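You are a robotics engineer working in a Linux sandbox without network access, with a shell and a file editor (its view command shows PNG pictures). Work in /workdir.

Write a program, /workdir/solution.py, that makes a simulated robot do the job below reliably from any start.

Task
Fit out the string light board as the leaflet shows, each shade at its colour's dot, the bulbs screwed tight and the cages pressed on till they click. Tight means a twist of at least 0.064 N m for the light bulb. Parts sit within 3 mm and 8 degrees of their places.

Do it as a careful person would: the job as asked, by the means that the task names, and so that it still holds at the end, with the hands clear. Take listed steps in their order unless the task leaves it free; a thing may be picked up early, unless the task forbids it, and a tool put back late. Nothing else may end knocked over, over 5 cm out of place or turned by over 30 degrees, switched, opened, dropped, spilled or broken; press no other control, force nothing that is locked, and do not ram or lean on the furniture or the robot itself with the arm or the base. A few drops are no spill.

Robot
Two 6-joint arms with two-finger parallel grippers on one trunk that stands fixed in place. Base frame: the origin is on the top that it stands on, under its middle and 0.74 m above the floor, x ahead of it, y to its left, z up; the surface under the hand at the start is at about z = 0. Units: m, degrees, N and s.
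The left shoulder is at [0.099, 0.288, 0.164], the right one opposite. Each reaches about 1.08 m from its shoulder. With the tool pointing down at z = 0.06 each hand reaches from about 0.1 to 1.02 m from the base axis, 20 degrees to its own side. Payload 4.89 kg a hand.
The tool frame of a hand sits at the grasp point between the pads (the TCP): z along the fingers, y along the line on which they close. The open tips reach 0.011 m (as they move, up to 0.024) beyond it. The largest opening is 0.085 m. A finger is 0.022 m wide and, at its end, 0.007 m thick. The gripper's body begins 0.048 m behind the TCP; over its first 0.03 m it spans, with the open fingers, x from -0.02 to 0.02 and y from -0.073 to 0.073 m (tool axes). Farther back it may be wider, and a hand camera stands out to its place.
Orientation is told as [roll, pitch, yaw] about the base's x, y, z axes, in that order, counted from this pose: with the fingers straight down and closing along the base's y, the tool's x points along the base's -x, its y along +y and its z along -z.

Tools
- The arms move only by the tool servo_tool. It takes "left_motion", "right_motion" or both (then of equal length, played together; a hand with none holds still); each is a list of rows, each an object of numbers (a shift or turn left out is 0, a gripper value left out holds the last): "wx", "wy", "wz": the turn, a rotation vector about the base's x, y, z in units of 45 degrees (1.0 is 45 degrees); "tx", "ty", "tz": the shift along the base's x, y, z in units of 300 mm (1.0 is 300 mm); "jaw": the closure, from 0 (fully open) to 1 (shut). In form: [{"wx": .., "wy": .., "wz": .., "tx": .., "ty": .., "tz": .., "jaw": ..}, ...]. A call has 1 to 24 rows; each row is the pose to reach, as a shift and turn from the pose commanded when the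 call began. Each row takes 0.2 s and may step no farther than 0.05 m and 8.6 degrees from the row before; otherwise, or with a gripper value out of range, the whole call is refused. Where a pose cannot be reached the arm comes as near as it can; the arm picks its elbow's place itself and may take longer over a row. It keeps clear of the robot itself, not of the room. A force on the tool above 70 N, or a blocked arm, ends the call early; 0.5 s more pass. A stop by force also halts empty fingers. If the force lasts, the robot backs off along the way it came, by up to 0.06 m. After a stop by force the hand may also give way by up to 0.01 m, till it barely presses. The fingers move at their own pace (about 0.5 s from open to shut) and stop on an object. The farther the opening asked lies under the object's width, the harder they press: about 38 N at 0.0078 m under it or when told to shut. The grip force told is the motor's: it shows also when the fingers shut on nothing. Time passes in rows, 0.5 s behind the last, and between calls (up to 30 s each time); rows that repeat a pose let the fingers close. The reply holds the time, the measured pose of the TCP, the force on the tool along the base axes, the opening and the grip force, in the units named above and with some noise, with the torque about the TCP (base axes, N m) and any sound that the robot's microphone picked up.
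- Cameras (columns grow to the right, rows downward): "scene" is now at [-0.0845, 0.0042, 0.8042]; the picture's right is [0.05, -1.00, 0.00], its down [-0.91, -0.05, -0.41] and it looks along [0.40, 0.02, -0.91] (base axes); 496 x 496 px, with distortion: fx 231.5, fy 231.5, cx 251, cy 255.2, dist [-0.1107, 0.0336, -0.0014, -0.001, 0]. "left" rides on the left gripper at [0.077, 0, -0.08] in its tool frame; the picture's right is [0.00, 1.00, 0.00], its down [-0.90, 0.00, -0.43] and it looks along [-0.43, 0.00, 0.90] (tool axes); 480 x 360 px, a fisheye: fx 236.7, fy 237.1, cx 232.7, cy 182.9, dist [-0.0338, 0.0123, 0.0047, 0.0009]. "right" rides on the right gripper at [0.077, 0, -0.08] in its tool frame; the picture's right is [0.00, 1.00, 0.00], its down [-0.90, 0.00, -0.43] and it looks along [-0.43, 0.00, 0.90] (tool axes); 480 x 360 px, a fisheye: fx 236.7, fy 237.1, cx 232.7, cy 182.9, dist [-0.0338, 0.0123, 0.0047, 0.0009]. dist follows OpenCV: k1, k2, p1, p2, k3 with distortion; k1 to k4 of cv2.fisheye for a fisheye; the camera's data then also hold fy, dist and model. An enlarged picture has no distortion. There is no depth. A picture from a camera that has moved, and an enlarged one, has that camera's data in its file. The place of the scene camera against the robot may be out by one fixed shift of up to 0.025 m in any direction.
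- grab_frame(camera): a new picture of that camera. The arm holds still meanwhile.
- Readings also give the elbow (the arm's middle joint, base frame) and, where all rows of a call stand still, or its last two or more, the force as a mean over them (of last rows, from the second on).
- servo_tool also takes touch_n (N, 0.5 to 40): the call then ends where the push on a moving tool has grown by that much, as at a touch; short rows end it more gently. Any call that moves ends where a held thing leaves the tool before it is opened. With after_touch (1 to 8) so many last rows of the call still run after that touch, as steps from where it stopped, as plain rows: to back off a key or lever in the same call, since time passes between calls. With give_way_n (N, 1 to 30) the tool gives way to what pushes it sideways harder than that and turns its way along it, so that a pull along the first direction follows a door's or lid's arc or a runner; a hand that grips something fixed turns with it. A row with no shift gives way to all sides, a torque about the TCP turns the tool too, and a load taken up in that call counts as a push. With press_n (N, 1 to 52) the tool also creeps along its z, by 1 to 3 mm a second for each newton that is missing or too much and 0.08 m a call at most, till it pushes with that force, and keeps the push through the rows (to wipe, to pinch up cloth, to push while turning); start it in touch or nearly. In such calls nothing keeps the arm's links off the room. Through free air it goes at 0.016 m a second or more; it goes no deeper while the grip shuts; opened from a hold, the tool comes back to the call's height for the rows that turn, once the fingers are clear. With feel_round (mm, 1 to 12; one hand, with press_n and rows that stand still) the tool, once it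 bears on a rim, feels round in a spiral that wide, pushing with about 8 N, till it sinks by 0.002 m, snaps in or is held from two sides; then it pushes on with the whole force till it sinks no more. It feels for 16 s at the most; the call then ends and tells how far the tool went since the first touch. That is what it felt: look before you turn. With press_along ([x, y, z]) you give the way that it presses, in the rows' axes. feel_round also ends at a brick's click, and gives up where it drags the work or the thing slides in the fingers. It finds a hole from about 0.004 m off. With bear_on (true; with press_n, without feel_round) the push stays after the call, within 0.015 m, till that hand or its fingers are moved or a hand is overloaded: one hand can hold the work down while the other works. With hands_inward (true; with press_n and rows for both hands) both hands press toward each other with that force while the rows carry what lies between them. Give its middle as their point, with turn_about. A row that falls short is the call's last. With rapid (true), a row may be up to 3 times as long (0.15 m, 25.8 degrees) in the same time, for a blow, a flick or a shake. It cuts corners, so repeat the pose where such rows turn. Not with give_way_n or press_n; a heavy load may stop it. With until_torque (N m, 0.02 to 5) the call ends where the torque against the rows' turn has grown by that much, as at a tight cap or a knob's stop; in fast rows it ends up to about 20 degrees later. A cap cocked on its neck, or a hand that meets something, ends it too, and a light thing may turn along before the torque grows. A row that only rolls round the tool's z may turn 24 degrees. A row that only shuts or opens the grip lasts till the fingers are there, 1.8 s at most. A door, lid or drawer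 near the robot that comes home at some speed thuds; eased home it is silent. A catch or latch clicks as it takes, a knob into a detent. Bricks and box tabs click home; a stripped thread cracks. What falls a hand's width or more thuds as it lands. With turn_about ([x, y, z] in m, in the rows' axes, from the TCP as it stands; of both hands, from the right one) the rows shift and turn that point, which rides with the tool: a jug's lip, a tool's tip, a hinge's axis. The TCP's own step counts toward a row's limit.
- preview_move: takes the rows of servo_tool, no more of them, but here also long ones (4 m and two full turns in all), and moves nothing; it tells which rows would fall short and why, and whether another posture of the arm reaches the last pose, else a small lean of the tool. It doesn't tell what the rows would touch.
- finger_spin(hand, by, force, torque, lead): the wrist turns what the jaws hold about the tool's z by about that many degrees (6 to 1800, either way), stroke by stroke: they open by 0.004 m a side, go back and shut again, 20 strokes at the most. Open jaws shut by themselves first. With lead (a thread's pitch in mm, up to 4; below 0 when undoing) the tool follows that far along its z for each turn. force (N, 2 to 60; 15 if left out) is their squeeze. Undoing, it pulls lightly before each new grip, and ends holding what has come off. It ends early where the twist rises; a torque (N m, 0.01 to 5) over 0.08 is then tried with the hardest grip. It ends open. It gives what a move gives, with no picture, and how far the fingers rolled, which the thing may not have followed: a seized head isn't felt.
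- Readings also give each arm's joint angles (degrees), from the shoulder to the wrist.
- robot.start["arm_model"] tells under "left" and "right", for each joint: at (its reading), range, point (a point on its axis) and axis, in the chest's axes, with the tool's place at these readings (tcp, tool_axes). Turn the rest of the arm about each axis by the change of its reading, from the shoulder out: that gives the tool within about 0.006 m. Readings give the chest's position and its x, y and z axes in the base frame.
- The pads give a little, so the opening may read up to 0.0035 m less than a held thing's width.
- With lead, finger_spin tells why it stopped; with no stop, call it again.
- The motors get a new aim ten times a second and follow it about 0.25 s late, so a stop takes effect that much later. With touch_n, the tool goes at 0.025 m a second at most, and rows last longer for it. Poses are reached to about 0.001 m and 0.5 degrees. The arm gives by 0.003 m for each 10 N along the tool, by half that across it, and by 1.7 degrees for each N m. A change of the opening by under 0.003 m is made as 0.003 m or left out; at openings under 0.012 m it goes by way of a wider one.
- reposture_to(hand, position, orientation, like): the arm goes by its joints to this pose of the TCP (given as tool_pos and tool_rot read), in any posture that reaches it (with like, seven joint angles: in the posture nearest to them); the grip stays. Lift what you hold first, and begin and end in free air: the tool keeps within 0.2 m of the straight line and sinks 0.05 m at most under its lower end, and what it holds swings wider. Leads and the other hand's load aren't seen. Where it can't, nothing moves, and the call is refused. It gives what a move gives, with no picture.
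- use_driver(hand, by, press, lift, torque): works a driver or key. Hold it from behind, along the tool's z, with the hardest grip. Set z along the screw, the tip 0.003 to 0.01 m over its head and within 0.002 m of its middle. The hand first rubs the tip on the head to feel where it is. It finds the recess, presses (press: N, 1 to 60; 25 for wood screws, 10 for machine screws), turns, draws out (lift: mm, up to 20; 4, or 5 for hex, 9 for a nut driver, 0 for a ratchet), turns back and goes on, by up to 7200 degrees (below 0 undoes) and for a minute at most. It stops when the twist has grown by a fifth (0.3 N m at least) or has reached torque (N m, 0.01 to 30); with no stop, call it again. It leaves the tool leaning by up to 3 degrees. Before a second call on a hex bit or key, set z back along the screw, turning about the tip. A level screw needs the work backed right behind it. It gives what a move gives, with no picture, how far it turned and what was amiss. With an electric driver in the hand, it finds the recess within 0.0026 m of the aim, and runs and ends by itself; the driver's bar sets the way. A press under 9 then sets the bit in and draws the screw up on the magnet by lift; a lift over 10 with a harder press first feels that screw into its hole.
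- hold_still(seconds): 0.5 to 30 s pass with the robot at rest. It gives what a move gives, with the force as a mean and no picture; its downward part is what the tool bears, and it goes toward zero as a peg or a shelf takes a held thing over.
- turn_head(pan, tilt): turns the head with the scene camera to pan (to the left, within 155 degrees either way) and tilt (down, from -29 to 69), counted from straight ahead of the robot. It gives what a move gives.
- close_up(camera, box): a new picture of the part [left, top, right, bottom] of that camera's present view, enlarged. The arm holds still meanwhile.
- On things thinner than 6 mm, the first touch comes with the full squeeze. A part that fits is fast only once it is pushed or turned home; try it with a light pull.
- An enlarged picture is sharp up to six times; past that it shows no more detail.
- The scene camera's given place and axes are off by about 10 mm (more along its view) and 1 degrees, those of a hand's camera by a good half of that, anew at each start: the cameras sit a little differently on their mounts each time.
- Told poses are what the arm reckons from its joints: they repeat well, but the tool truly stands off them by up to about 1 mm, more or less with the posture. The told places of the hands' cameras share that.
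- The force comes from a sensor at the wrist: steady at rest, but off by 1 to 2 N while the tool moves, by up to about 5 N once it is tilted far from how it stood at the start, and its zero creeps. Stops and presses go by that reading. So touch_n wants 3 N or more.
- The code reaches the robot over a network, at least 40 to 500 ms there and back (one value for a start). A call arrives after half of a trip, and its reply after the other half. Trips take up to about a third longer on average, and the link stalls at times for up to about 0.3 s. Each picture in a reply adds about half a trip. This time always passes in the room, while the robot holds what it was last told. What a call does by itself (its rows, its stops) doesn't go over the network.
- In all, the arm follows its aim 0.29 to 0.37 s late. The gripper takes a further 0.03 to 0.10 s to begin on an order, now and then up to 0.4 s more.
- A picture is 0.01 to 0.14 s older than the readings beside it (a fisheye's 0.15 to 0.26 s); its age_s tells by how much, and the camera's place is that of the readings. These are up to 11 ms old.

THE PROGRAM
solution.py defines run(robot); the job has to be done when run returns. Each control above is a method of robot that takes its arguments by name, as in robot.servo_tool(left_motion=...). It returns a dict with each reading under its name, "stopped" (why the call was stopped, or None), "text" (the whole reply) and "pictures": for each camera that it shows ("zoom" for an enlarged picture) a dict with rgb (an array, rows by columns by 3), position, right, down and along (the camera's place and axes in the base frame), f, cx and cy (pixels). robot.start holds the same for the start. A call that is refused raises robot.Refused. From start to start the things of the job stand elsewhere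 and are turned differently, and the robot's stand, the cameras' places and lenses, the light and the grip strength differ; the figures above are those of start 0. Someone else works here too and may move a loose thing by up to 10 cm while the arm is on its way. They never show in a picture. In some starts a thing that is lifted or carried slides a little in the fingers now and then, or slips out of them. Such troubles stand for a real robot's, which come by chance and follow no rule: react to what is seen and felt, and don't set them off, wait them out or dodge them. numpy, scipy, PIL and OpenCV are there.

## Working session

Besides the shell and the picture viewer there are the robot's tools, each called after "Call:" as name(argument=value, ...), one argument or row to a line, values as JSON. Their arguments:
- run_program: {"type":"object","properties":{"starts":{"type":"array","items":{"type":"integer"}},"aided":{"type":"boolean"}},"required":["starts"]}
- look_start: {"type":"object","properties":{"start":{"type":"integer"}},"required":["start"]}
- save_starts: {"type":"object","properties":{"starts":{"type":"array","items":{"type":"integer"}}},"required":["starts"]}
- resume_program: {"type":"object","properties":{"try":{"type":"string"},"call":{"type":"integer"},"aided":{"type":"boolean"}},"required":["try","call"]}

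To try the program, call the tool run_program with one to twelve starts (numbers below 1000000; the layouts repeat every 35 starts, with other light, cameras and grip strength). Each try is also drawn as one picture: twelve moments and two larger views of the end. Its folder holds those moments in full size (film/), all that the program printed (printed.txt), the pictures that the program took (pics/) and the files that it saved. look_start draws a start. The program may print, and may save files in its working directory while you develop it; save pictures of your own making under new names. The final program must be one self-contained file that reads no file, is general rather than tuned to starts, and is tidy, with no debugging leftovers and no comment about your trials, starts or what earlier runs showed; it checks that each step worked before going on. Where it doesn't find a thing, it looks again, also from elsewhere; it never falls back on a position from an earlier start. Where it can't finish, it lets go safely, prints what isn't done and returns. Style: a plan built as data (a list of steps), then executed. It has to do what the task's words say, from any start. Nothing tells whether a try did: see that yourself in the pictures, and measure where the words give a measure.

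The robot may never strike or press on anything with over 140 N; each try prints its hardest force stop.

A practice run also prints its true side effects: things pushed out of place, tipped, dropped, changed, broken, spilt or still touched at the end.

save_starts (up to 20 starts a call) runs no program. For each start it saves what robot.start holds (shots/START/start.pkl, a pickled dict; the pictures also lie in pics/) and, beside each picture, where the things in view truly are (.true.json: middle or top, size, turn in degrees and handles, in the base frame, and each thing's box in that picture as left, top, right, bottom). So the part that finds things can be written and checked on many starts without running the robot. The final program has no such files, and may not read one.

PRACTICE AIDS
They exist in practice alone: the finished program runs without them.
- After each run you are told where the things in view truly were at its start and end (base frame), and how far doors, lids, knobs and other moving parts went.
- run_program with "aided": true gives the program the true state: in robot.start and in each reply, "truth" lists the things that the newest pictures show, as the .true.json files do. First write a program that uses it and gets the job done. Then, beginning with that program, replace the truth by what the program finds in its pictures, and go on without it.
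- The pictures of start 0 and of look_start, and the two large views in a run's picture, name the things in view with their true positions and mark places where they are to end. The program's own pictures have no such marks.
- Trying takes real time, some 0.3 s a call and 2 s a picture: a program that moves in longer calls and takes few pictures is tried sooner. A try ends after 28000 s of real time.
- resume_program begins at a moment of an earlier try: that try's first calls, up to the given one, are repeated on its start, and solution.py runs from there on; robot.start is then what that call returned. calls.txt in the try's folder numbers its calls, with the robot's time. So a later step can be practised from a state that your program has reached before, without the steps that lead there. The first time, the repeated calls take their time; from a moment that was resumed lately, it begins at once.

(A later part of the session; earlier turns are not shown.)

View /tmp/m.png

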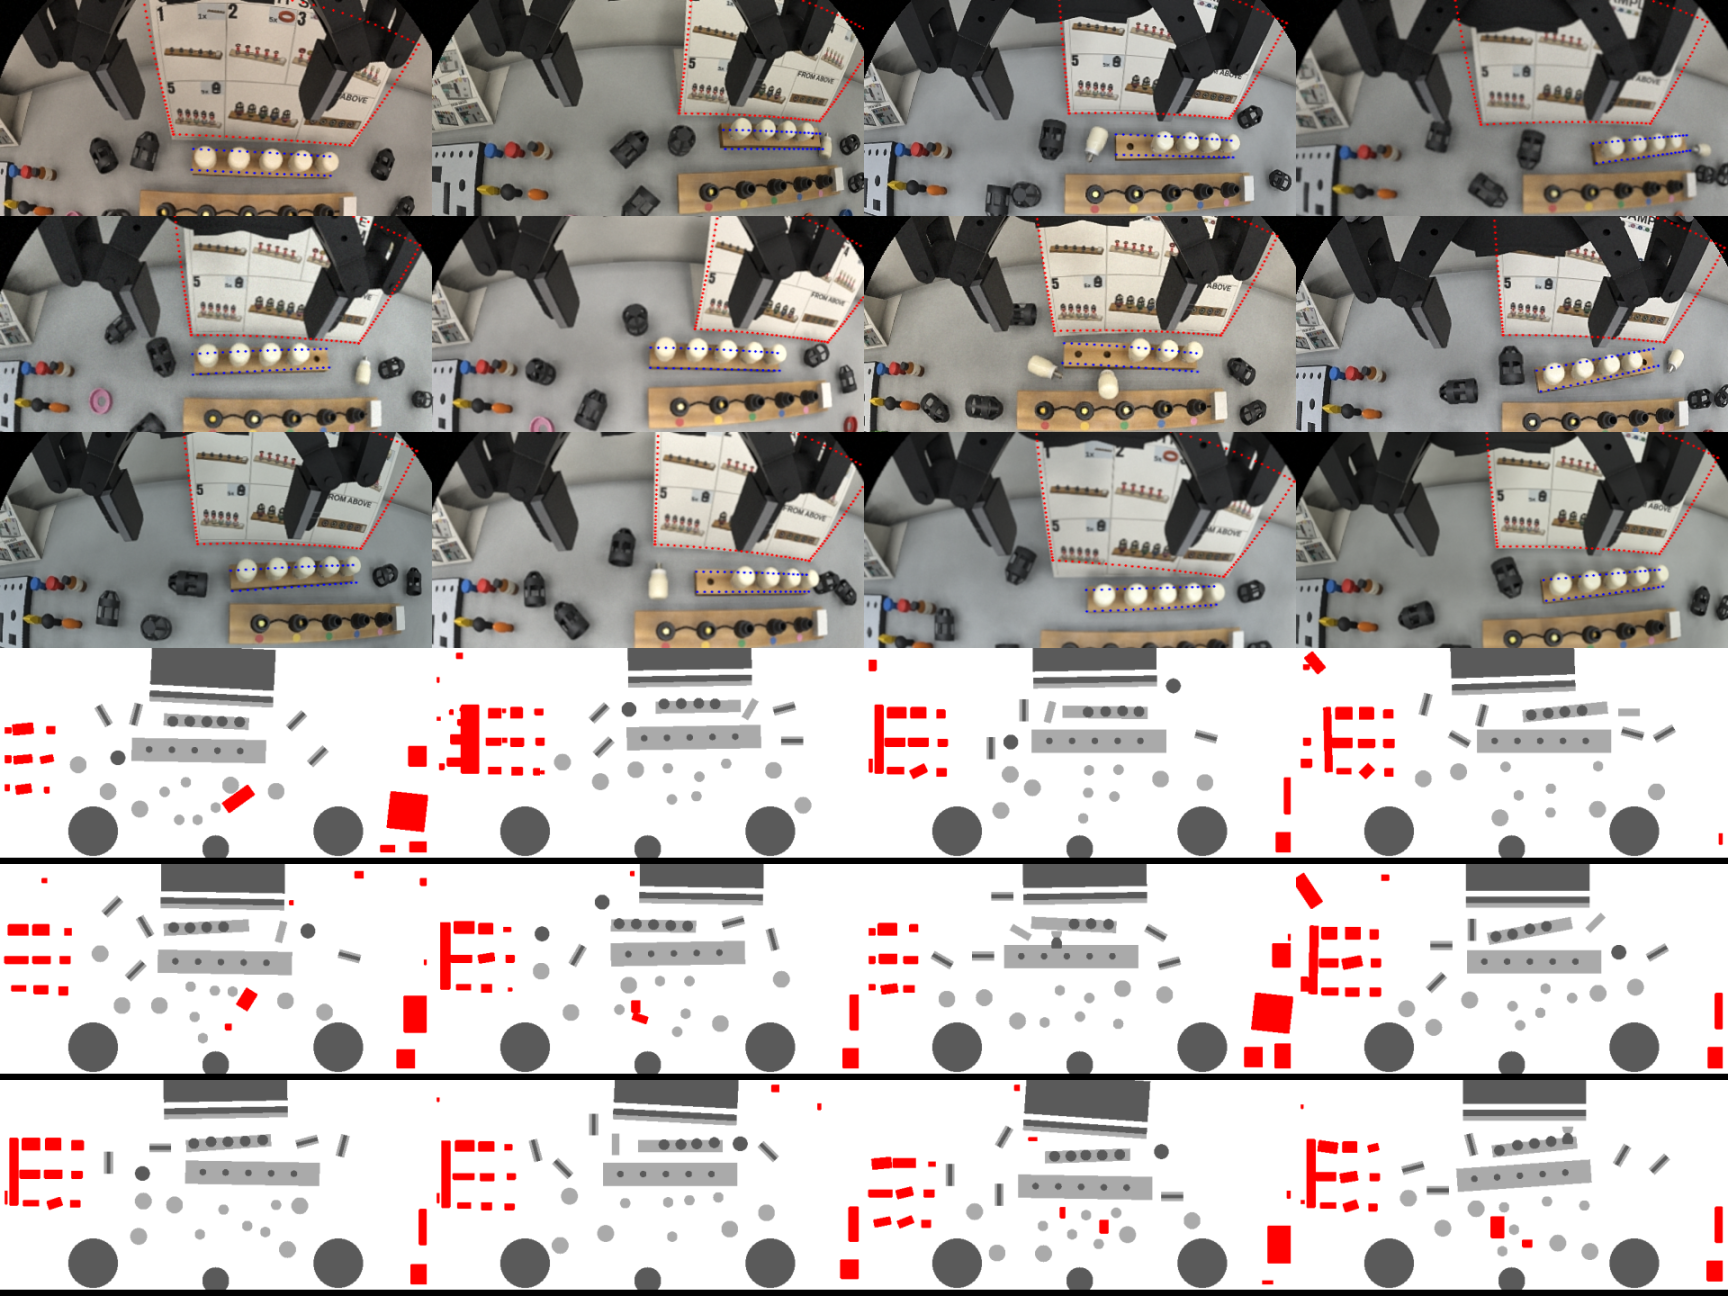

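```bash
cd /workdir; wc -l src/*.py dev/*.py; cat src/a_base.py src/b_arm.py
```

```text
   102 src/a_base.py
   146 src/b_arm.py
   249 src/c_view.py
   270 src/d_find.py
   201 src/e_rig.py
   215 src/f_bench.py
   362 src/g_job.py
    63 dev/cal0.py
   128 dev/exp008.py
    54 dev/lib.py
    35 dev/prof.py
    24 dev/selfcol.py
    21 dev/t_cal.py
    23 dev/t_fit.py
    59 dev/t_plan.py
    31 dev/t_prof.py
    25 dev/t_survey.py
    41 dev/x_collect.py
    42 dev/x_hand.py
  2091 total
"""Fits out the string light board: rings, shades, bulbs and cages, in the leaflet's order.

Everything is found with the two hand cameras, which are first calibrated on the board's dots.
Each part is looked at before it is taken, once more in the fingers over its socket, and again
when it has been let go. A part that lies on its side is passed to the other hand, which takes it
from its top. Poses are 4 x 4 matrices in the base frame; lengths are in metres.
"""
from collections import namedtuple
from dataclasses import dataclass

import cv2
import numpy as np
from scipy.optimize import least_squares
from scipy.spatial.transform import Rotation

COLOURS = ("red", "yellow", "green", "blue", "pink")
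UP = np.array([0.0, 0.0, 1.0])


class Setback(Exception):
    """A move or a step did not work out; the step may be tried again."""


# ---------------------------------------------------------------- poses

def unit(v):
    v = np.asarray(v, float)
    return v / np.maximum(np.linalg.norm(v, axis=-1, keepdims=True), 1e-12)


def dot(a, b):
    return np.sum(a * b, axis=-1)


def heading(degrees):
    return np.array([np.cos(np.radians(degrees)), np.sin(np.radians(degrees)), 0.0])


def angle_between(a, b):
    return np.degrees(np.arccos(np.clip(dot(unit(a), unit(b)), -1, 1)))


def shift(x=0.0, y=0.0, z=0.0):
    pose = np.eye(4)
    pose[:3, 3] = x, y, z
    return pose


def turn(x=0.0, y=0.0, z=0.0):
    """The rotation whose rotation vector is given in degrees."""
    pose = np.eye(4)
    pose[:3, :3] = cv2.Rodrigues(np.radians([x, y, z]))[0]
    return pose


def frame(origin, z, x=None):
    """The pose with this origin and z axis whose x axis is nearest to x."""
    z = unit(z)
    if x is None:
        x = np.eye(3)[0 if abs(z[0]) < 0.9 else 1]
    x = unit(x - dot(x, z) * z)
    pose = np.eye(4)
    pose[:3] = np.column_stack([x, np.cross(z, x), z, origin])
    return pose


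def inverse(pose):
    back = np.eye(4)
    back[:3, :3] = pose[:3, :3].T
    back[:3, 3] = -pose[:3, 3] @ pose[:3, :3]
    return back


def carry(pose, points):
    """Points of a pose's own frame in the frame around it; pose may be a stack of poses."""
    return points @ np.swapaxes(pose[..., :3, :3], -1, -2) + (pose[:3, 3] if pose.ndim == 2 else pose[:, None, :3, 3])


def turn_between(a, b):
    """The rotation vector, in degrees and base axes, that leads from pose a to pose b."""
    return np.degrees(Rotation.from_matrix(b[..., :3, :3] @ np.swapaxes(a[..., :3, :3], -1, -2)).as_rotvec())


def blend(a, b, share):
    pose = turn(*turn_between(a, b) * share) @ a
    pose[:3, 3] = a[:3, 3] + share * (b[:3, 3] - a[:3, 3])
    return pose


def near(a, b, metres, degrees):
    return np.linalg.norm(a[:3, 3] - b[:3, 3]) < metres and np.linalg.norm(turn_between(a, b)) < degrees


def raised(pose, height):
    return shift(z=max(0.0, height - pose[2, 3])) @ pose


def hand_pose(position, yaw=0.0, tilt=0.0):
    """Fingers down; at yaw 0 the camera is on the robot's side, and a tilt lifts it over the fingers."""
    return shift(*position) @ turn(z=yaw) @ turn(y=180 + tilt)


# ---------------------------------------------------------------- the robot's body and its surroundings

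Solid = namedtuple("Solid", "pose half radius")    # a box of half sizes, grown sideways by a radius

JOINT_LOW = np.array([-160, -88, 8, -58, 25, -168])
JOINT_HIGH = np.array([160, 105, 156, 265, 155, 168])
ARM_FEET = [Solid(shift(0.06, y, 0.1), (0, 0, 0.1), 0.085) for y in (0.42, -0.42)]
HEAD_POST = [
    Solid(shift(0, 0, 0.04), (0, 0, 0.04), 0.046),
    Solid(shift(0.01, 0, 0.09), (0.064, 0.028, 0.012), 0),
    Solid(frame((-0.06, 0, 0.45), (-0.19, 0, 1)), (0, 0, 0.36), 0.022),
]


def distances(points, solids):
    """How far each point is from the nearest of the solids; below zero inside one."""
    nearest = np.full(points.shape[:-1], 1.0)
    for pose, half, radius in solids:
        over = np.abs((points - pose[:3, 3]) @ pose[:3, :3]) - half
        x, y, z = over[..., 0], over[..., 1], over[..., 2]
        side = np.hypot(np.maximum(x, 0), np.maximum(y, 0)) + np.minimum(np.maximum(x, y), 0) - radius
        gap = np.hypot(np.maximum(side, 0), np.maximum(z, 0)) + np.minimum(np.maximum(side, z), 0)
        nearest = np.minimum(nearest, gap)
    return nearest


def gap_to(balls, solids):
    """For each set of balls (rows of x, y, z, radius), the smallest gap to any of the solids."""
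    return (distances(balls[..., :3], solids) - balls[..., 3]).min(axis=-1)


def gap_between(balls, others):
    """For each set of balls, the smallest gap to any of the other balls."""
    a, b = balls[..., :3], others[..., :3]
    apart = np.sqrt(np.abs(dot(a, a)[..., :, None] + dot(b, b)[..., None, :] - 2 * a @ np.swapaxes(b, -1, -2)))
    return (apart - balls[..., :, None, 3] - others[..., None, :, 3]).min(axis=(-1, -2))


def moved_balls(poses, balls):
    centres = carry(poses, balls[:, :3])
    return np.concatenate([centres, np.broadcast_to(balls[:, 3:], centres.shape[:-1] + (1,))], axis=-1)


def tip_reach(opening):
    """How far the finger tips stand beyond the TCP at an opening."""
    return float(np.interp(opening, (0, 0.017, 0.033, 0.043, 0.051, 0.058, 0.068, 0.085),
                           (0.024, 0.0241, 0.0232, 0.0221, 0.0208, 0.0193, 0.0166, 0.011)))


def finger_balls(opening):
    tip, inner = tip_reach(opening), opening / 2
    one = [(x, inner + 0.0038, tip - back, 0.0038) for x in (-0.0075, 0, 0.0075) for back in (0.0038, 0.012)]
    one += [(x, inner + 0.006, tip - back, 0.006) for x in (-0.0055, 0.0055) for back in (0.022, 0.033)]
    one += [(x, inner + out, tip - back, 0.010) for x in (-0.009, 0.009) for out, back in ((0.01, 0.047), (0.022, 0.052))]
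    one += [(0, (inner + 0.076) / 2, (tip - 0.137) / 2, 0.017), (0, 0.054, -0.085, 0.019)]
    return np.array([(x, side * y, z, r) for side in (-1, 1) for x, y, z, r in one])


PALM_BALLS = np.array(
    [(0, y, -0.069, 0.021) for y in (-0.022, 0, 0.022)]
    + [(0, 0, z, 0.041) for z in (-0.115, -0.145, -0.175, -0.205)]
    + [(0.079, 0, -0.095, 0.026), (0.05, 0, -0.11, 0.022)])


def gripper_balls(opening):
    return np.concatenate([finger_balls(opening), PALM_BALLS])


class Arm:
    """One arm's kinematics, worked out as for the left one and mirrored for the right."""

    LINKS = ((0, 1, 3, 0.075), (1, 2, 3, 0.06), (2, 3, 10, 0.052), (3, 4, 3, 0.058),
             (4, 5, 10, 0.041), (5, 6, 3, 0.043), (6, 7, 3, 0.043))
    NEAR_BASE = 16    # so many of the balls make up the foot, the shoulder and the upper arm

    def __init__(self, side):
        self.side = side
        self.mirror = np.array([1.0, side, 1.0])
        self.base = np.array([0.06, 0.42, 0.164])

    def wrist(self, position, z):
        """The wrist's centre, the arm plane's axes and the fifth joint's axis, all mirrored to the left."""
        centre = position - 0.242 * z
        out = centre - self.base
        span = np.maximum(np.hypot(out[..., 0], out[..., 1]), 1e-6)
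        bearing = np.arctan2(out[..., 1], out[..., 0]) + np.arcsin(np.minimum(0.134 / span, 1))
        ahead = np.stack([np.cos(bearing), np.sin(bearing), 0 * bearing], axis=-1)
        across = np.cross(UP, ahead)
        return centre, span, bearing, ahead, across, unit(np.cross(z, across))

    def posture(self, poses):
        """For tool poses: the six joint angles, whether the arm can take them, and the arm's balls."""
        x, z, position = (poses[:, :3, k] * self.mirror for k in (0, 2, 3))
        centre, span, bearing, ahead, across, axis = self.wrist(position, z)
        crook = centre - 0.1 * axis
        reach, rise = dot(crook - self.base, ahead), crook[:, 2] - self.base[2]
        bend = np.arccos(np.clip((reach ** 2 + rise ** 2 - 0.425 ** 2 - 0.392 ** 2) / (2 * 0.425 * 0.392), -1, 1))
        lean = np.arctan2(reach, rise) - np.arctan2(0.392 * np.sin(bend), 0.425 + 0.392 * np.cos(bend))
        pitch = np.arctan2(-axis[:, 2], dot(axis, ahead))
        joints = np.degrees(np.column_stack([
            -bearing, lean, bend, lean + bend - pitch, np.arccos(np.clip(-dot(z, across), -1, 1)),
            np.arctan2(dot(x, np.cross(z, axis)), -dot(x, axis))]))
        able = ((joints > JOINT_LOW) & (joints < JOINT_HIGH)).all(axis=1) & (span > 0.16) & (reach > 0.03)
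        shoulder = self.base - 0.138 * across
        elbow = shoulder + 0.425 * (np.sin(lean)[:, None] * ahead + np.cos(lean)[:, None] * UP)
        ends = [self.base * (1, 1, 0) + 0 * ahead, self.base + 0 * ahead, shoulder, elbow, elbow + 0.131 * across,
                crook + 0.127 * across, crook, centre]
        balls = [np.column_stack([(ends[a] + (ends[b] - ends[a]) * k / count) * self.mirror, np.full(len(poses), radius)])
                 for a, b, count, radius in self.LINKS for k in range(1, count + 1)]
        return joints, able, np.stack(balls, axis=1)

    def roll(self, pose):
        return self.posture(pose[None])[0][0, 5]

    def clockwise_room(self, pose):
        """How many degrees the wrist can still turn a screw in."""
        return JOINT_HIGH[5] - 4 + self.side * self.roll(pose)

    def sided(self, pose):
        """A pose given for the left hand, as it is for this one."""
        flip = np.diag([*self.mirror, 1])
        return flip @ pose @ flip

    def leg(self, start, goal, swing=False):
        """Close-set poses from start to goal, straight or swinging round the arm's base."""
        rolls = np.radians([self.roll(start), self.roll(goal)])
        a, b = start[:3, 3] * self.mirror, goal[:3, 3] * self.mirror
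        count = 2 + int(max(np.linalg.norm(b - a) / 0.006, angle_between(start[:3, 2], goal[:3, 2]) / 2,
                            np.degrees(abs(rolls[1] - rolls[0])) / 3))
        share = np.linspace(0, 1, count)[:, None]
        position = a + share * (b - a)
        if swing:
            first, last = (complex(*(p - self.base)[:2]) for p in (a, b))
            around = (abs(first) + share * (abs(last) - abs(first))) * np.exp(
                1j * (np.angle(first) + share * (np.angle(last) - np.angle(first))))
            position[:, :2] = self.base[:2] + np.column_stack([around.real, around.imag])
        z = unit(start[:3, 2] + share * (goal[:3, 2] - start[:3, 2])) * self.mirror
        axis = self.wrist(position, z)[-1]
        roll = rolls[0] + share * (rolls[1] - rolls[0])
        x = -np.cos(roll) * axis + np.sin(roll) * np.cross(z, axis)
        x, z, position = x * self.mirror, z * self.mirror, position * self.mirror
        poses = np.tile(np.eye(4), (count, 1, 1))
        poses[:, :3] = np.stack([x, np.cross(z, x), z, position], axis=-1)
        return poses
```

```bash
cd /workdir; cat src/c_view.py src/d_find.py
```

```text
# ---------------------------------------------------------------- cameras and colours

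HUES = {"orange": (17, 7, 0.22), "red": (1, 8, 0.22), "yellow": (47, 7, 0.25), "green": (130, 40, 0.13),
        "blue": (219, 20, 0.2), "pink": (334, 16, 0.12), "wood": (33, 8, 0.22)}    # hue, spread, least saturation


def ramp(value, low, high):
    return np.clip((value - low) / (high - low), 0, 1)


def likeness(colour, rgb):
    """How much each pixel, given as a multiple of the table's grey, looks like the colour: 0 to 1."""
    hsv = cv2.cvtColor(rgb.reshape(-1, 1, 3).astype(np.float32), cv2.COLOR_RGB2HSV).reshape(rgb.shape)
    hue, saturation, value = hsv[..., 0], hsv[..., 1], hsv[..., 2]
    if colour in HUES:
        middle, spread, least = HUES[colour]
        off = (hue - middle + 180) % 360 - 180
        return np.exp(-(off / spread) ** 4 / 2) * ramp(saturation, 0.6 * least, 1.4 * least) * ramp(value, 0.12, 0.22)
    warmth = (np.minimum(rgb[..., 0], rgb[..., 1]) - rgb[..., 2]) / np.maximum(value, 0.05)
    if colour == "black":
        return ramp(value, 0.62, 0.36) * ramp(saturation * value, 0.16, 0.08)
    if colour == "cream":
        return ramp(warmth, 0.025, 0.06) * ramp(saturation, 0.36, 0.26) * ramp(value + 3 * warmth, 0.85, 1.2)
    if colour == "white":
        return ramp(warmth, 0.06, 0.03) * ramp(saturation, 0.2, 0.1) * ramp(value, 1.05, 1.3)
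    if colour == "metal":
        return ramp(saturation, 0.3, 0.2)
    return np.maximum.reduce([ramp(saturation, 0.12, 0.24), ramp(value, 0.58, 0.42), ramp(value, 1.1, 1.26)])


def told_pose(picture):
    return frame(picture["position"], picture["along"], np.asarray(picture["right"], float))


def project(picture, local):
    """Pixel positions of points given in the camera's frame."""
    radius = np.maximum(np.hypot(local[..., 0], local[..., 1]), 1e-9)
    if picture.get("model") == "fisheye":
        angle = np.arctan2(radius, local[..., 2])
        scale = angle * np.polyval([*picture["dist"][::-1], 1], angle ** 2) / radius
    else:
        scale = 1 / np.maximum(local[..., 2], 1e-4)
    return (picture["cx"] + picture["f"] * scale * local[..., 0],
            picture["cy"] + picture.get("fy", picture["f"]) * scale * local[..., 1])


class Camera:
    """A hand camera: its lens, its told place on the hand and the correction found for that place."""

    def __init__(self, picture, tool):
        self.lens = picture
        self.mount = inverse(tool) @ told_pose(picture)
        self.correction = np.eye(4)

    def box_around(self, tool, points):
        """The square part of the picture that shows the points."""
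        pixels = np.array(project(self.lens, carry(inverse(tool @ self.mount @ self.correction), points)))
        rows, columns = self.lens["rgb"].shape[:2]
        half = min(np.ptp(pixels, axis=1).max() + 16, rows) / 2
        u, v = np.clip((pixels.min(axis=1) + pixels.max(axis=1)) / 2, half, (columns - half, rows - half))
        return [int(u - half), int(v - half), int(u + half), int(v + half)]


class View:
    """One picture, with its colours scaled by the table's grey and with the robot's body (balls) as a mask."""

    def __init__(self, picture, camera, tool, blockers):
        self.picture, self.camera, self.tool, self.blockers = picture, camera, tool, blockers
        self.told = told_pose(picture)
        self.rgb = cv2.GaussianBlur(picture["rgb"].astype(np.float32), (0, 0), 0.7)
        table = grid((0.26, 0), (0.28, 0.8), 0.012, 0)
        grey = self.colours(table)[self.sees(table)]
        grey = grey[(grey.min(axis=1) > 0.78 * grey.max(axis=1)) & (grey.min(axis=1) > 60)]
        self.rgb /= np.median(grey, axis=0) if len(grey) > 10 else 150

    @property
    def pose(self):
        return self.told @ self.camera.correction

    @property
    def origin(self):
        return self.pose[:3, 3]

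    def pixel_size(self, points):
        return np.linalg.norm(points - self.origin, axis=-1) / self.picture["f"]

    def colours(self, points):
        """The picture's colours at a two-dimensional array of points."""
        u, v = project(self.picture, carry(inverse(self.pose), points))
        return cv2.remap(self.rgb, u.astype(np.float32), v.astype(np.float32), cv2.INTER_LINEAR)

    def sees(self, points):
        """Which points lie in the picture and aren't hidden by the robot."""
        local = carry(inverse(self.pose), points)
        u, v = project(self.picture, local)
        rows, columns = self.rgb.shape[:2]
        depth = np.linalg.norm(local, axis=-1)
        seen = (u > 3) & (u < columns - 4) & (v > 3) & (v < rows - 4) & (local[..., 2] > 0.56 * depth)
        rays = (local[seen] / depth[seen][:, None]).astype(np.float32)
        centres = carry(inverse(self.pose), self.blockers[:, :3])
        spans, radii = np.linalg.norm(centres, axis=1), self.blockers[:, 3] + 0.0012
        ahead = (spans > radii + 0.012) & (centres[:, 2] > 0)
        along = rays @ centres[ahead].T.astype(np.float32)
        grazing = np.sqrt(spans[ahead] ** 2 - radii[ahead] ** 2)
        seen[seen] = ~((along > grazing) & (along < depth[seen][:, None] + 0.3 * radii[ahead])).any(axis=1)
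        return seen


def grid(centre, half, pixel, height):
    """Points on a level plane; rows run along y and columns along x."""
    steps = np.round(np.broadcast_to(half, 2) / pixel).astype(int)
    x, y = np.meshgrid(*(centre[k] + pixel * np.arange(-steps[k], steps[k] + 1) for k in (0, 1)))
    return np.stack([x, y, np.full(x.shape, height)], axis=-1)


# ---------------------------------------------------------------- shapes

def circle(radius, z, count=24, centre=(0, 0)):
    angles = np.linspace(0, 2 * np.pi, count, endpoint=False)
    return np.column_stack([centre[0] + radius * np.cos(angles), centre[1] + radius * np.sin(angles), np.full(count, z)])


def box_corners(x, y, z):
    return np.array([(a, b, c) for a in x for b in y for c in z], float)


# A patch of one colour in a thing's silhouette: the hull of some points, less what shows through all the holes.
Blot = namedtuple("Blot", "colour weight points holes", defaults=((),))


class Shape:
    """A round part. Each of its pieces is a colour with rows of height, inner and outer radius in millimetres.

    plain: the share of its outline that must lie on edges of a close picture for it to count as seen.
    """

    def __init__(self, kind, pieces, plain=0.5):
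        self.kind, self.plain = kind, plain
        rows = np.concatenate([rows for _, rows in pieces])
        middle = (rows[:, 0].min() + rows[:, 0].max()) / 2
        self.pieces = [(colour, (np.array(rows, float) - (middle, 0, 0)) / 1000) for colour, rows in pieces]
        self.half_length = (rows[:, 0].max() - middle) / 1000
        self.radius = rows[:, 2].max() / 1000
        self.size = np.hypot(self.half_length, self.radius)
        self.flat = self.half_length < self.radius
        self.colour = pieces[-1][0]
        self.blots = self.make_blots()
        self.balls = self.make_balls()
        self.cover = np.array([(0, 0, k * max(self.half_length - 0.6 * self.radius, 0), 1.15 * self.radius)
                               for k in ((0,) if self.flat else (-1, 0, 1))])

    def make_blots(self):
        def hull(colour):
            return np.concatenate([circle(r, z) for tint, rows in self.pieces if tint == colour for z, _, r in rows])
        if self.flat:
            return [Blot(self.colour, 1, hull(self.colour), [circle(r, z) for z, r, _ in self.pieces[0][1]])]
        if any(colour == "white" for colour, _ in self.pieces):
            return [Blot(self.colour, 0.75, hull(self.colour)), Blot("white", 0.25, hull("white"))]
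        return [Blot(self.colour, 1, hull(self.colour))]

    def make_balls(self):
        radius = self.half_length if self.flat else 0.008
        heights = np.linspace(radius - self.half_length, self.half_length - radius, 1 if self.flat else 5)
        rows = np.concatenate([rows for _, rows in self.pieces])
        rings = [circle(max(np.interp(z, rows[:, 0], rows[:, 2]) - radius, 0), z, 10) for z in heights]
        return np.column_stack([np.concatenate(rings), np.full(10 * len(rings), radius)])

    def contains(self, points):
        radius, z = np.hypot(points[..., 0], points[..., 1]), points[..., 2]
        inside = np.zeros(z.shape, bool)
        for _, rows in self.pieces:
            inside |= (radius >= np.interp(z, rows[:, 0], rows[:, 1])) & (radius < np.interp(z, rows[:, 0], rows[:, 2], 0, 0))
        return inside

    def outline(self, eye):
        """Points of the silhouette seen from the eye, their outward normals and colours, in the part's frame."""
        points, tangents, outward, colours = [], [], [], []
        bearing, distance = np.arctan2(eye[1], eye[0]), max(np.hypot(eye[0], eye[1]), 1e-6)
        for colour, rows in self.pieces:
            before = len(points)
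            for column, sign in ((2, 1), (1, -1)):
                for k, (z, r) in enumerate(rows[:, [0, column]]):
                    if r == 0:
                        continue
                    spokes = circle(1, 0, 12 + int(r / 0.0006))
                    end = (k == len(rows) - 1) - (k == 0)
                    points += list(spokes * r + z * UP)
                    tangents += list(np.cross(UP, spokes))
                    outward += list(sign * spokes + end * UP)
                    if end > 0 or sign < 0 or rows[k + 1, 0] - z < 0.003:
                        continue
                    rise, flare = rows[k + 1, 0] - z, rows[k + 1, column] - r
                    cosine = (r + flare / rise * (eye[2] - z)) / distance
                    for side in (-1, 1) if abs(cosine) < 1 else ():
                        spoke = heading(np.degrees(bearing + side * np.arccos(cosine)))
                        for share in np.arange(0.0012, rise, 0.0024) / rise:
                            points.append(spoke * (r + share * flare) + (z + share * rise) * UP)
                            tangents.append(spoke * flare + rise * UP)
                            outward.append(spoke)
            colours += [colour] * (len(points) - before)
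        points = np.array(points)
        rays = unit(points - eye)
        normals = unit(np.cross(tangents, rays))
        normals *= np.sign(dot(normals, np.array(outward)))[:, None]
        depths = np.linspace(-self.size, self.size, 90) - dot(points, rays)[:, None]
        passing = (points + 0.00008 * normals)[:, None] + depths[..., None] * rays[:, None]
        free = ~self.contains(passing).any(axis=1)
        return points[free], normals[free], np.array(colours)[free]

    def solid(self, pose):
        return Solid(pose, (0, 0, self.half_length), self.radius)


RING = Shape("ring", [("orange", [(0, 13.2, 18), (1.4, 11.8, 18), (6.6, 11.8, 18), (8, 13.2, 18)])])
SHADES = {colour: Shape("shade", [(colour, [(0, 13, 29), (1.2, 11.8, 29), (3, 11.8, 29), (3.01, 26.5, 29), (17, 26.5, 29)])])
          for colour in COLOURS}
BULB = Shape("bulb", [("metal", [(0, 0, 3.5), (4, 0, 6.5), (19, 0, 6.5)]),
                      ("white", [(19, 0, 14.5), (29, 0, 14.5)]),
                      ("cream", [(29, 0, 14.5), (37, 0, 17.7), (43, 0, 18.55), (66.5, 0, 18.55), (71, 0, 16.9), (74, 0, 12)])],
             plain=0.35)
CAGE = Shape("cage", [("black", [(0, 22.4, 25.4), (15.5, 22.4, 25.4)]),
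                      ("black", [(39.5, 22.4, 25.4), (56, 22.4, 25.4)]),
                      ("black", [(73, 0, 12.6), (76, 0, 12.6)])], plain=0.3)

# The board's frame lies on the table under its middle socket; x points away from the dots, y to the red one.
SOCKET_Y = 0.078 * np.arange(2, -3, -1)
DOT_X, DOT_Z, DOT_RADIUS = -0.0297, 0.0205, 0.0085
PLANK = Solid(shift(-0.001, -0.014, 0.010), (0.040, 0.230, 0.010), 0)
SWITCH_BOX = Solid(shift(0, -0.215, 0.030), (0.027, 0.017, 0.012), 0)
SOCKETS = [Solid(shift(0, y, 0.02), (0, 0, height), radius)
           for y in SOCKET_Y for height, radius in ((0.025, 0.016), (0.041, 0.0114))]
SOCKET_COVER = np.array([(0, y, z, 0.02) for y in SOCKET_Y for z in (0.028, 0.048)])
BOARD_BLOTS = [Blot("wood", 0.4, box_corners((-0.041, 0.039), (-0.244, 0.216), (0.02,)))] + [
    Blot(colour, 0.12, circle(DOT_RADIUS, DOT_Z, 12, (DOT_X, y))) for colour, y in zip(COLOURS, SOCKET_Y)]

TABLE = Solid(shift(0.4, 0, -0.05), (0.6, 2, 0.05), 0)
TRAY = Solid(shift(z=0.013), (0.021, 0.146, 0.013), 0)
TRAY_BLOTS = [Blot("wood", 1, box_corners((-0.021, 0.021), (-0.146, 0.146), (0, 0.026)))]

# The leaflet's frame lies under the middle of its lower edge; the sheet leans back along x.
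LEAFLET = [Solid(turn(y=20) @ shift(0.01, 0, 0.15), (0.01, 0.212, 0.155), 0),
           Solid(shift(0.13, 0, 0.1), (0.07, 0.212, 0.1), 0)]
LEAFLET_BLOTS = [Blot("anything", 1, carry(turn(y=20), box_corners((0,), (-0.21, 0.21), (0.004, 0.14))))]


def placed(pose, solids):
    return [solid._replace(pose=pose @ solid.pose) for solid in solids]


# ---------------------------------------------------------------- finding things

TABLE_CENTRE, TABLE_HALF = (0.33, 0.0), (0.34, 0.72)


def shadow(points, eye, height):
    """Where the rays from the eye through the points meet a level plane."""
    drop = np.maximum(eye[2] - points[:, 2:], 0.02)
    return eye[:2] + (points[:, :2] - eye[:2]) * (eye[2] - height) / drop


def stencil(blot, pose, eye, height, half, pixel):
    """A blot's silhouette on the plane around the pose: positive inside, negative on a band around it."""
    steps = np.round(np.asarray(half) / pixel).astype(int)

    def fill(points):
        corners = (shadow(carry(pose, points), eye, height) - pose[:2, 3]) / pixel + steps
        mask = np.zeros(2 * steps[::-1] + 1, np.uint8)
        return cv2.fillConvexPoly(mask, cv2.convexHull(np.round(16 * corners).astype(np.int32)), 1, shift=4)

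    inside = fill(blot.points)
    around = cv2.dilate(inside, cv2.getStructuringElement(cv2.MORPH_ELLIPSE, (7, 7)))
    if blot.holes:
        inside -= np.minimum.reduce([inside] + [fill(hole) for hole in blot.holes])
    around -= inside
    return (blot.weight * (inside / max(inside.sum(), 1) - around / max(around.sum(), 1))).astype(np.float32)


def match(views, blots, poses, reach, half, pixel):
    """Shifts each pose over the table by up to the reach; gives the best shift of each as (score, pose), best first."""
    centre, height = poses[0][:2, 3], np.mean(carry(poses[0], blots[0].points)[:, 2].clip(0, 0.04))
    half = np.round(np.broadcast_to(half, 2) / pixel) * pixel
    reach = np.round(np.broadcast_to(reach, 2) / pixel) * pixel
    points = grid(centre, half + reach, pixel, height)
    scores, weights = [0.0] * len(poses), [0.0] * len(poses)
    for view in views:
        seen, rgb = view.sees(points).astype(np.float32), view.colours(points)
        for blot in blots:
            like = likeness(blot.colour, rgb).astype(np.float32)
            if blot.colour == "black":    # a cage's windows count as part of it
                like = (like + cv2.morphologyEx(like, cv2.MORPH_CLOSE, np.ones((7, 7)))) / 2
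            evidence = (like - 0.5) * seen
            for k, pose in enumerate(poses):
                mask = stencil(blot, pose, view.origin, height, half, pixel)
                scores[k] = scores[k] + cv2.matchTemplate(evidence, mask, cv2.TM_CCORR)
                weights[k] = weights[k] + (cv2.matchTemplate(seen, np.abs(mask), cv2.TM_CCORR) / 2
                                           if seen.min() == 0 else blot.weight)
    found = []
    for pose, score, weight in zip(poses, scores, weights):
        _, best, _, at = cv2.minMaxLoc((score / np.maximum(weight, 0.8 + 0.3 * (len(views) - 1))).astype(np.float32))
        found.append((best, shift(*(np.array(at) * pixel - reach)) @ pose))
    return sorted(found, key=lambda item: -item[0])


def find_flat(views, blots, half, centre=TABLE_CENTRE, reach=(0.3, 0.45), pixel=0.004):
    """The best place of the board, the tray or the leaflet, which all stand across the table."""
    poses = [shift(*centre) @ turn(z=yaw) for yaw in range(-24, 25, 4)]
    pose = match(views, blots, poses, reach, half, pixel)[0][1]
    return match(views, blots, [pose @ turn(z=yaw) for yaw in np.arange(-3, 3.1)], 0.012, half, pixel * 0.6)[0]


def edge_offsets(view, points, normals, colours, reach):
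    """How far outside each point, along its normal, a patch of its colour ends; and how plain that edge is."""
    pixel = view.pixel_size(points)[:, None]
    count = int(2 * max(reach / np.median(pixel), 2)) + 6
    offsets = np.arange(-count, count + 1) * pixel / 2
    rgb = view.colours(points[:, None] + offsets[..., None] * normals[:, None])
    like = np.zeros(offsets.shape)
    for colour in set(colours):
        like[colours == colour] = likeness(colour, rgb[colours == colour])
    change = np.linalg.norm(rgb[:, 8:-4] - rgb[:, 4:-8], axis=-1)
    inside, outside = np.maximum(like[:, :-12], like[:, 2:-10]), np.minimum(like[:, 12:], like[:, 10:-2])
    plain = np.where(np.isin(colours, ("metal", "white"))[:, None], 0.3, np.clip(inside - outside, 0, 1) + 0.1 * inside)
    offsets = offsets[:, 6:-6]
    strength = change * plain * np.exp(-0.5 * (offsets / np.maximum(reach, 2 * pixel)) ** 2)
    rows, peak = np.arange(len(points)), strength.argmax(axis=1)
    near = np.abs(np.arange(offsets.shape[1]) - peak[:, None]) <= 3
    top = np.maximum(change - 0.75 * change[rows, peak][:, None], 0) * near + 1e-9 * near
    return dot(top, offsets) / top.sum(axis=1), np.minimum(change[rows, peak] * plain[rows, peak] / 0.06, 1)


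def robust_step(jacobian, offsets, weights, scale, prior_rows, prior_offsets):
    """The least-squares step that heeds the prior and gives little weight to offsets far beyond the scale."""
    step = np.zeros(jacobian.shape[1])
    for _ in range(6):
        trust = weights / (1 + ((offsets - jacobian @ step) / scale) ** 2) ** 2 / (3 * scale) ** 2
        step = np.linalg.solve((jacobian.T * trust) @ jacobian + prior_rows.T @ prior_rows,
                               (jacobian.T * trust) @ offsets + prior_rows.T @ prior_offsets)
    return step


def nudged(pose, step):
    """The pose shifted, and turned about its own origin, by a step in base axes."""
    moved = turn(*np.degrees(step[3:6])) @ pose
    moved[:3, 3] = pose[:3, 3] + step[:3]
    return moved


def fit(views, outline, pose, spread, axes=np.eye(3), reach=0.005):
    """Moves a pose till its outline lies on the edges in the views; gives it with the share of edges found.

    spread: how far it may shift along (m) and turn about (degrees) each of the axes.
    """
    first, support = pose, 0.0
    prior = np.kron(np.eye(2), axes.T) / np.r_[spread[:3], np.radians(spread[3:])][:, None]
    for share in (1, 0.7, 0.45, 0.3, 0.2, 0.2):
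        rows = []
        for view in views:
            points, normals, colours = outline(carry(inverse(pose), view.origin))
            points, normals = carry(pose, points), normals @ pose[:3, :3].T
            seen = view.sees(points)
            if seen.sum() > 5:
                points, normals = points[seen], normals[seen]
                rows.append(np.column_stack([normals, np.cross(points - pose[:3, 3], normals), *edge_offsets(
                    view, points, normals, colours[seen], share * reach), view.pixel_size(points)]))
        if not rows:
            return first, 0.0
        rows = np.concatenate(rows)
        scale = np.maximum(0.5 * share * reach, 0.6 * rows[:, 8])
        so_far = np.r_[pose[:3, 3] - first[:3, 3], np.radians(turn_between(first, pose))]
        step = robust_step(rows[:, :6], rows[:, 6], rows[:, 7], scale, prior, -prior @ so_far)
        close = np.abs(rows[:, 6] - rows[:, :6] @ step) < np.maximum(0.0007, rows[:, 8])
        pose, support = nudged(pose, step), np.sum(rows[:, 7] * close) / max(len(rows), 30)
    return pose, support


def best_fit(views, shape, guesses, spread, axes=np.eye(3)):
    """The fit of a part that finds the most edges, from the guesses tried in turn till one is beyond doubt."""
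    best = guesses[0], 0.0
    for guess in guesses:
        best = max(best, fit(views, shape.outline, guess, spread, axes), key=lambda item: item[1])
        if best[1] > 1.7 * shape.plain:
            break
    return best


def dot_outline(eye):
    """The rims of the board's five dots."""
    spokes = np.tile(circle(1, 0, 28), (5, 1))
    points = np.repeat([(DOT_X, y, DOT_Z) for y in SOCKET_Y], 28, axis=0) + DOT_RADIUS * spokes
    normals = unit(np.cross(np.cross(UP, spokes), points - eye))
    return points, normals * np.sign(dot(normals, spokes))[:, None], np.repeat(COLOURS, 28)


def fit_board(views, pose, reach=0.005):
    level = frame((*pose[:2, 3], 0), UP, pose[:3, 0])
    return fit(views, dot_outline, level, (0.02, 0.02, 0.0003, 0.01, 0.01, 5), reach=reach)


def calibrate(views, boards):
    """Corrects a camera's place on its hand from views of the board, each with a rough pose of the board in it.

    Gives the board's pose and the share of the dots' edges that agree with it.
    """
    camera, board = views[0].camera, boards[0]
    sightings = [dot_sightings(view, fit_board([view], rough)[0]) for view, rough in zip(views, boards)]

    def errors(step):
        camera.correction = nudged(np.eye(4), step[:6])
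        pose = nudged(board, np.r_[step[6:8], 0, 0, 0, step[8]])
        off = [dot(carry(inverse(view.pose) @ pose, points), planes) for view, (points, planes) in zip(views, sightings)]
        return np.concatenate(off + [step[:6] * (0.02, 0.02, 0.02, 0.01, 0.01, 0.01)])

    step = least_squares(errors, np.zeros(9), x_scale=0.01, loss="soft_l1", f_scale=0.001).x
    step = least_squares(errors, step, x_scale=0.01, loss="cauchy", f_scale=0.0003).x
    agreed = np.sum(np.abs(errors(step)) < 0.0007) / max(len(errors(step)), 200)
    return nudged(board, np.r_[step[6:8], 0, 0, 0, step[8]]), agreed


def dot_sightings(view, board):
    """The rim points of the dots that the view shows plainly, each with the camera-frame plane it was seen in."""
    back = inverse(view.pose)
    rims, normals, colours = dot_outline(carry(inverse(board), view.origin))
    points, normals = carry(board, rims), normals @ board[:3, :3].T
    offsets, weights = edge_offsets(view, points, normals, colours, 0.002)
    good = view.sees(points) & (weights > 0.5)
    good &= np.repeat(good.reshape(5, -1).mean(axis=1) > 0.6, len(good) // 5)
    rays = unit(carry(back, points + offsets[:, None] * normals))
    normals = normals @ back[:3, :3].T
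    return rims[good], unit(normals - dot(normals, rays)[:, None] * rays)[good]


def resting_poses(shape, centre, anyhow=False):
    """The ways a part usually rests at a place on the table; with anyhow, also on top of things and leaning."""
    def lying(tilt, height, step=15):
        return [frame((*centre[:2], height), (turn(z=yaw) @ turn(y=tilt))[:3, 2]) for yaw in range(0, 360, step)]

    upright = shape.half_length + (0.007 if shape is BULB else 0)
    poses = [shift(*centre[:2], upright)] + ([] if shape.flat else lying(90, shape.radius))
    if shape is BULB or anyhow:
        poses += lying(45, (shape.half_length + shape.radius * (0.3 if shape is BULB else 1)) * 0.7, 30)
    if anyhow:
        poses += [shift(*centre[:2], shape.half_length + 0.02)] + lying(90, shape.radius + 0.015, 30)
        poses += [frame((*centre[:2], shape.half_length), -UP)]
    return poses


def locate(view, shape, pose):
    """The exact pose of a part that is about at this pose, or None if the view doesn't show it there."""
    half = 1.6 * shape.size + 0.012
    for anyhow in (False, True):
        likely = match([view], shape.blots, resting_poses(shape, pose[:3, 3], anyhow), 0.02, half, 0.002)
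        guesses = [pose] + [guess for _, guess in likely[:4 if anyhow else 2]]
        found, support = best_fit([view], shape, guesses, (0.008, 0.008, 0.004, 12, 12, 12))
        if support > shape.plain:
            return settled(view, shape, found)
    return None


def settled(view, shape, pose):
    """A pose that is nearly one of rest on the table is fitted again as just that."""
    if shape is RING and pose[2, 2] < 0:
        pose = pose @ turn(x=180)
    standing = resting_poses(shape, pose[:3, 3])[0]
    for rest in (standing, frame((*pose[:2, 3], shape.radius), pose[:3, 2] * (1, 1, 0))):
        if abs(rest[2, 3] - pose[2, 3]) < 0.0035 and angle_between(rest[:3, 2], pose[:3, 2]) < 7:
            return fit([view], shape.outline, rest, (0.005, 0.005, 0.0001, 0.1, 0.1, 8), reach=0.003)[0]
    return pose


def best_views(views, point, count=3):
    """The views that look most steeply at the point and see all round it."""
    around = point + circle(0.025, 0, 8)
    useful = [view for view in views if view.sees(around).sum() >= 6]
    return sorted(useful, key=lambda view: angle_between(view.origin - point, UP))[:count]


def plan_map(views, colour, points, steepness=6):
    """The likeness to a colour on a grid, as a mean over the views that see each point, the steep ones foremost."""
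    total, weight = 0.0, 1e-6
    for view in views:
        steep = unit(view.origin - points)[..., 2] ** steepness * view.sees(points)
        total, weight = total + steep * likeness(colour, view.colours(points)), weight + steep
    return (total / weight).astype(np.float32)


def find_parts(views, shape, ignore, anyhow):
    """The poses that parts of a shape may have as (score, pose); none inside the solids to be ignored."""
    pixel = 0.003
    points = grid(TABLE_CENTRE, TABLE_HALF, pixel, 0.8 * shape.half_length)
    width = int(1.7 * shape.radius / pixel) | 1
    blobs = cv2.blur(plan_map(views, shape.colour, points), (width, width))
    blobs[distances(points, ignore) < 0] = 0
    found = []
    for _ in range(30):
        _, best, _, (column, row) = cv2.minMaxLoc(blobs)
        if best < (0.12 if shape is RING else 0.25):
            break
        seed = points[row, column]
        cv2.circle(blobs, (column, row), int((shape.radius + 0.008) / pixel), 0, -1)
        steep = best_views(views, seed)
        if steep:
            found += match(steep, shape.blots, resting_poses(shape, seed, anyhow), 0.024, 1.6 * shape.size + 0.012, 0.002)
    return [(score, pose) for score, pose in found if score > 0.15 and distances(pose[:3, 3], ignore) > 0]


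def find_clutter(views, known):
    """Boxes round whatever else stands on the table."""
    pixel, height = 0.004, 0.07
    points = grid(TABLE_CENTRE, TABLE_HALF, pixel, 0.008)
    taken = (plan_map(views, "anything", points, 2) > 0.52) & (distances(points, known) > 0.02)
    taken = cv2.morphologyEx(taken.astype(np.uint8), cv2.MORPH_OPEN, np.ones((3, 3)))
    boxes = []
    for contour in cv2.findContours(taken, cv2.RETR_EXTERNAL, cv2.CHAIN_APPROX_SIMPLE)[0]:
        middle, size, yaw = cv2.minAreaRect(contour)
        pose = shift(*(points[0, 0, :2] + pixel * np.array(middle)), height / 2) @ turn(z=yaw)
        boxes.append(Solid(pose, (*(pixel * np.array(size) / 2), height / 2), pixel))
    return boxes
```

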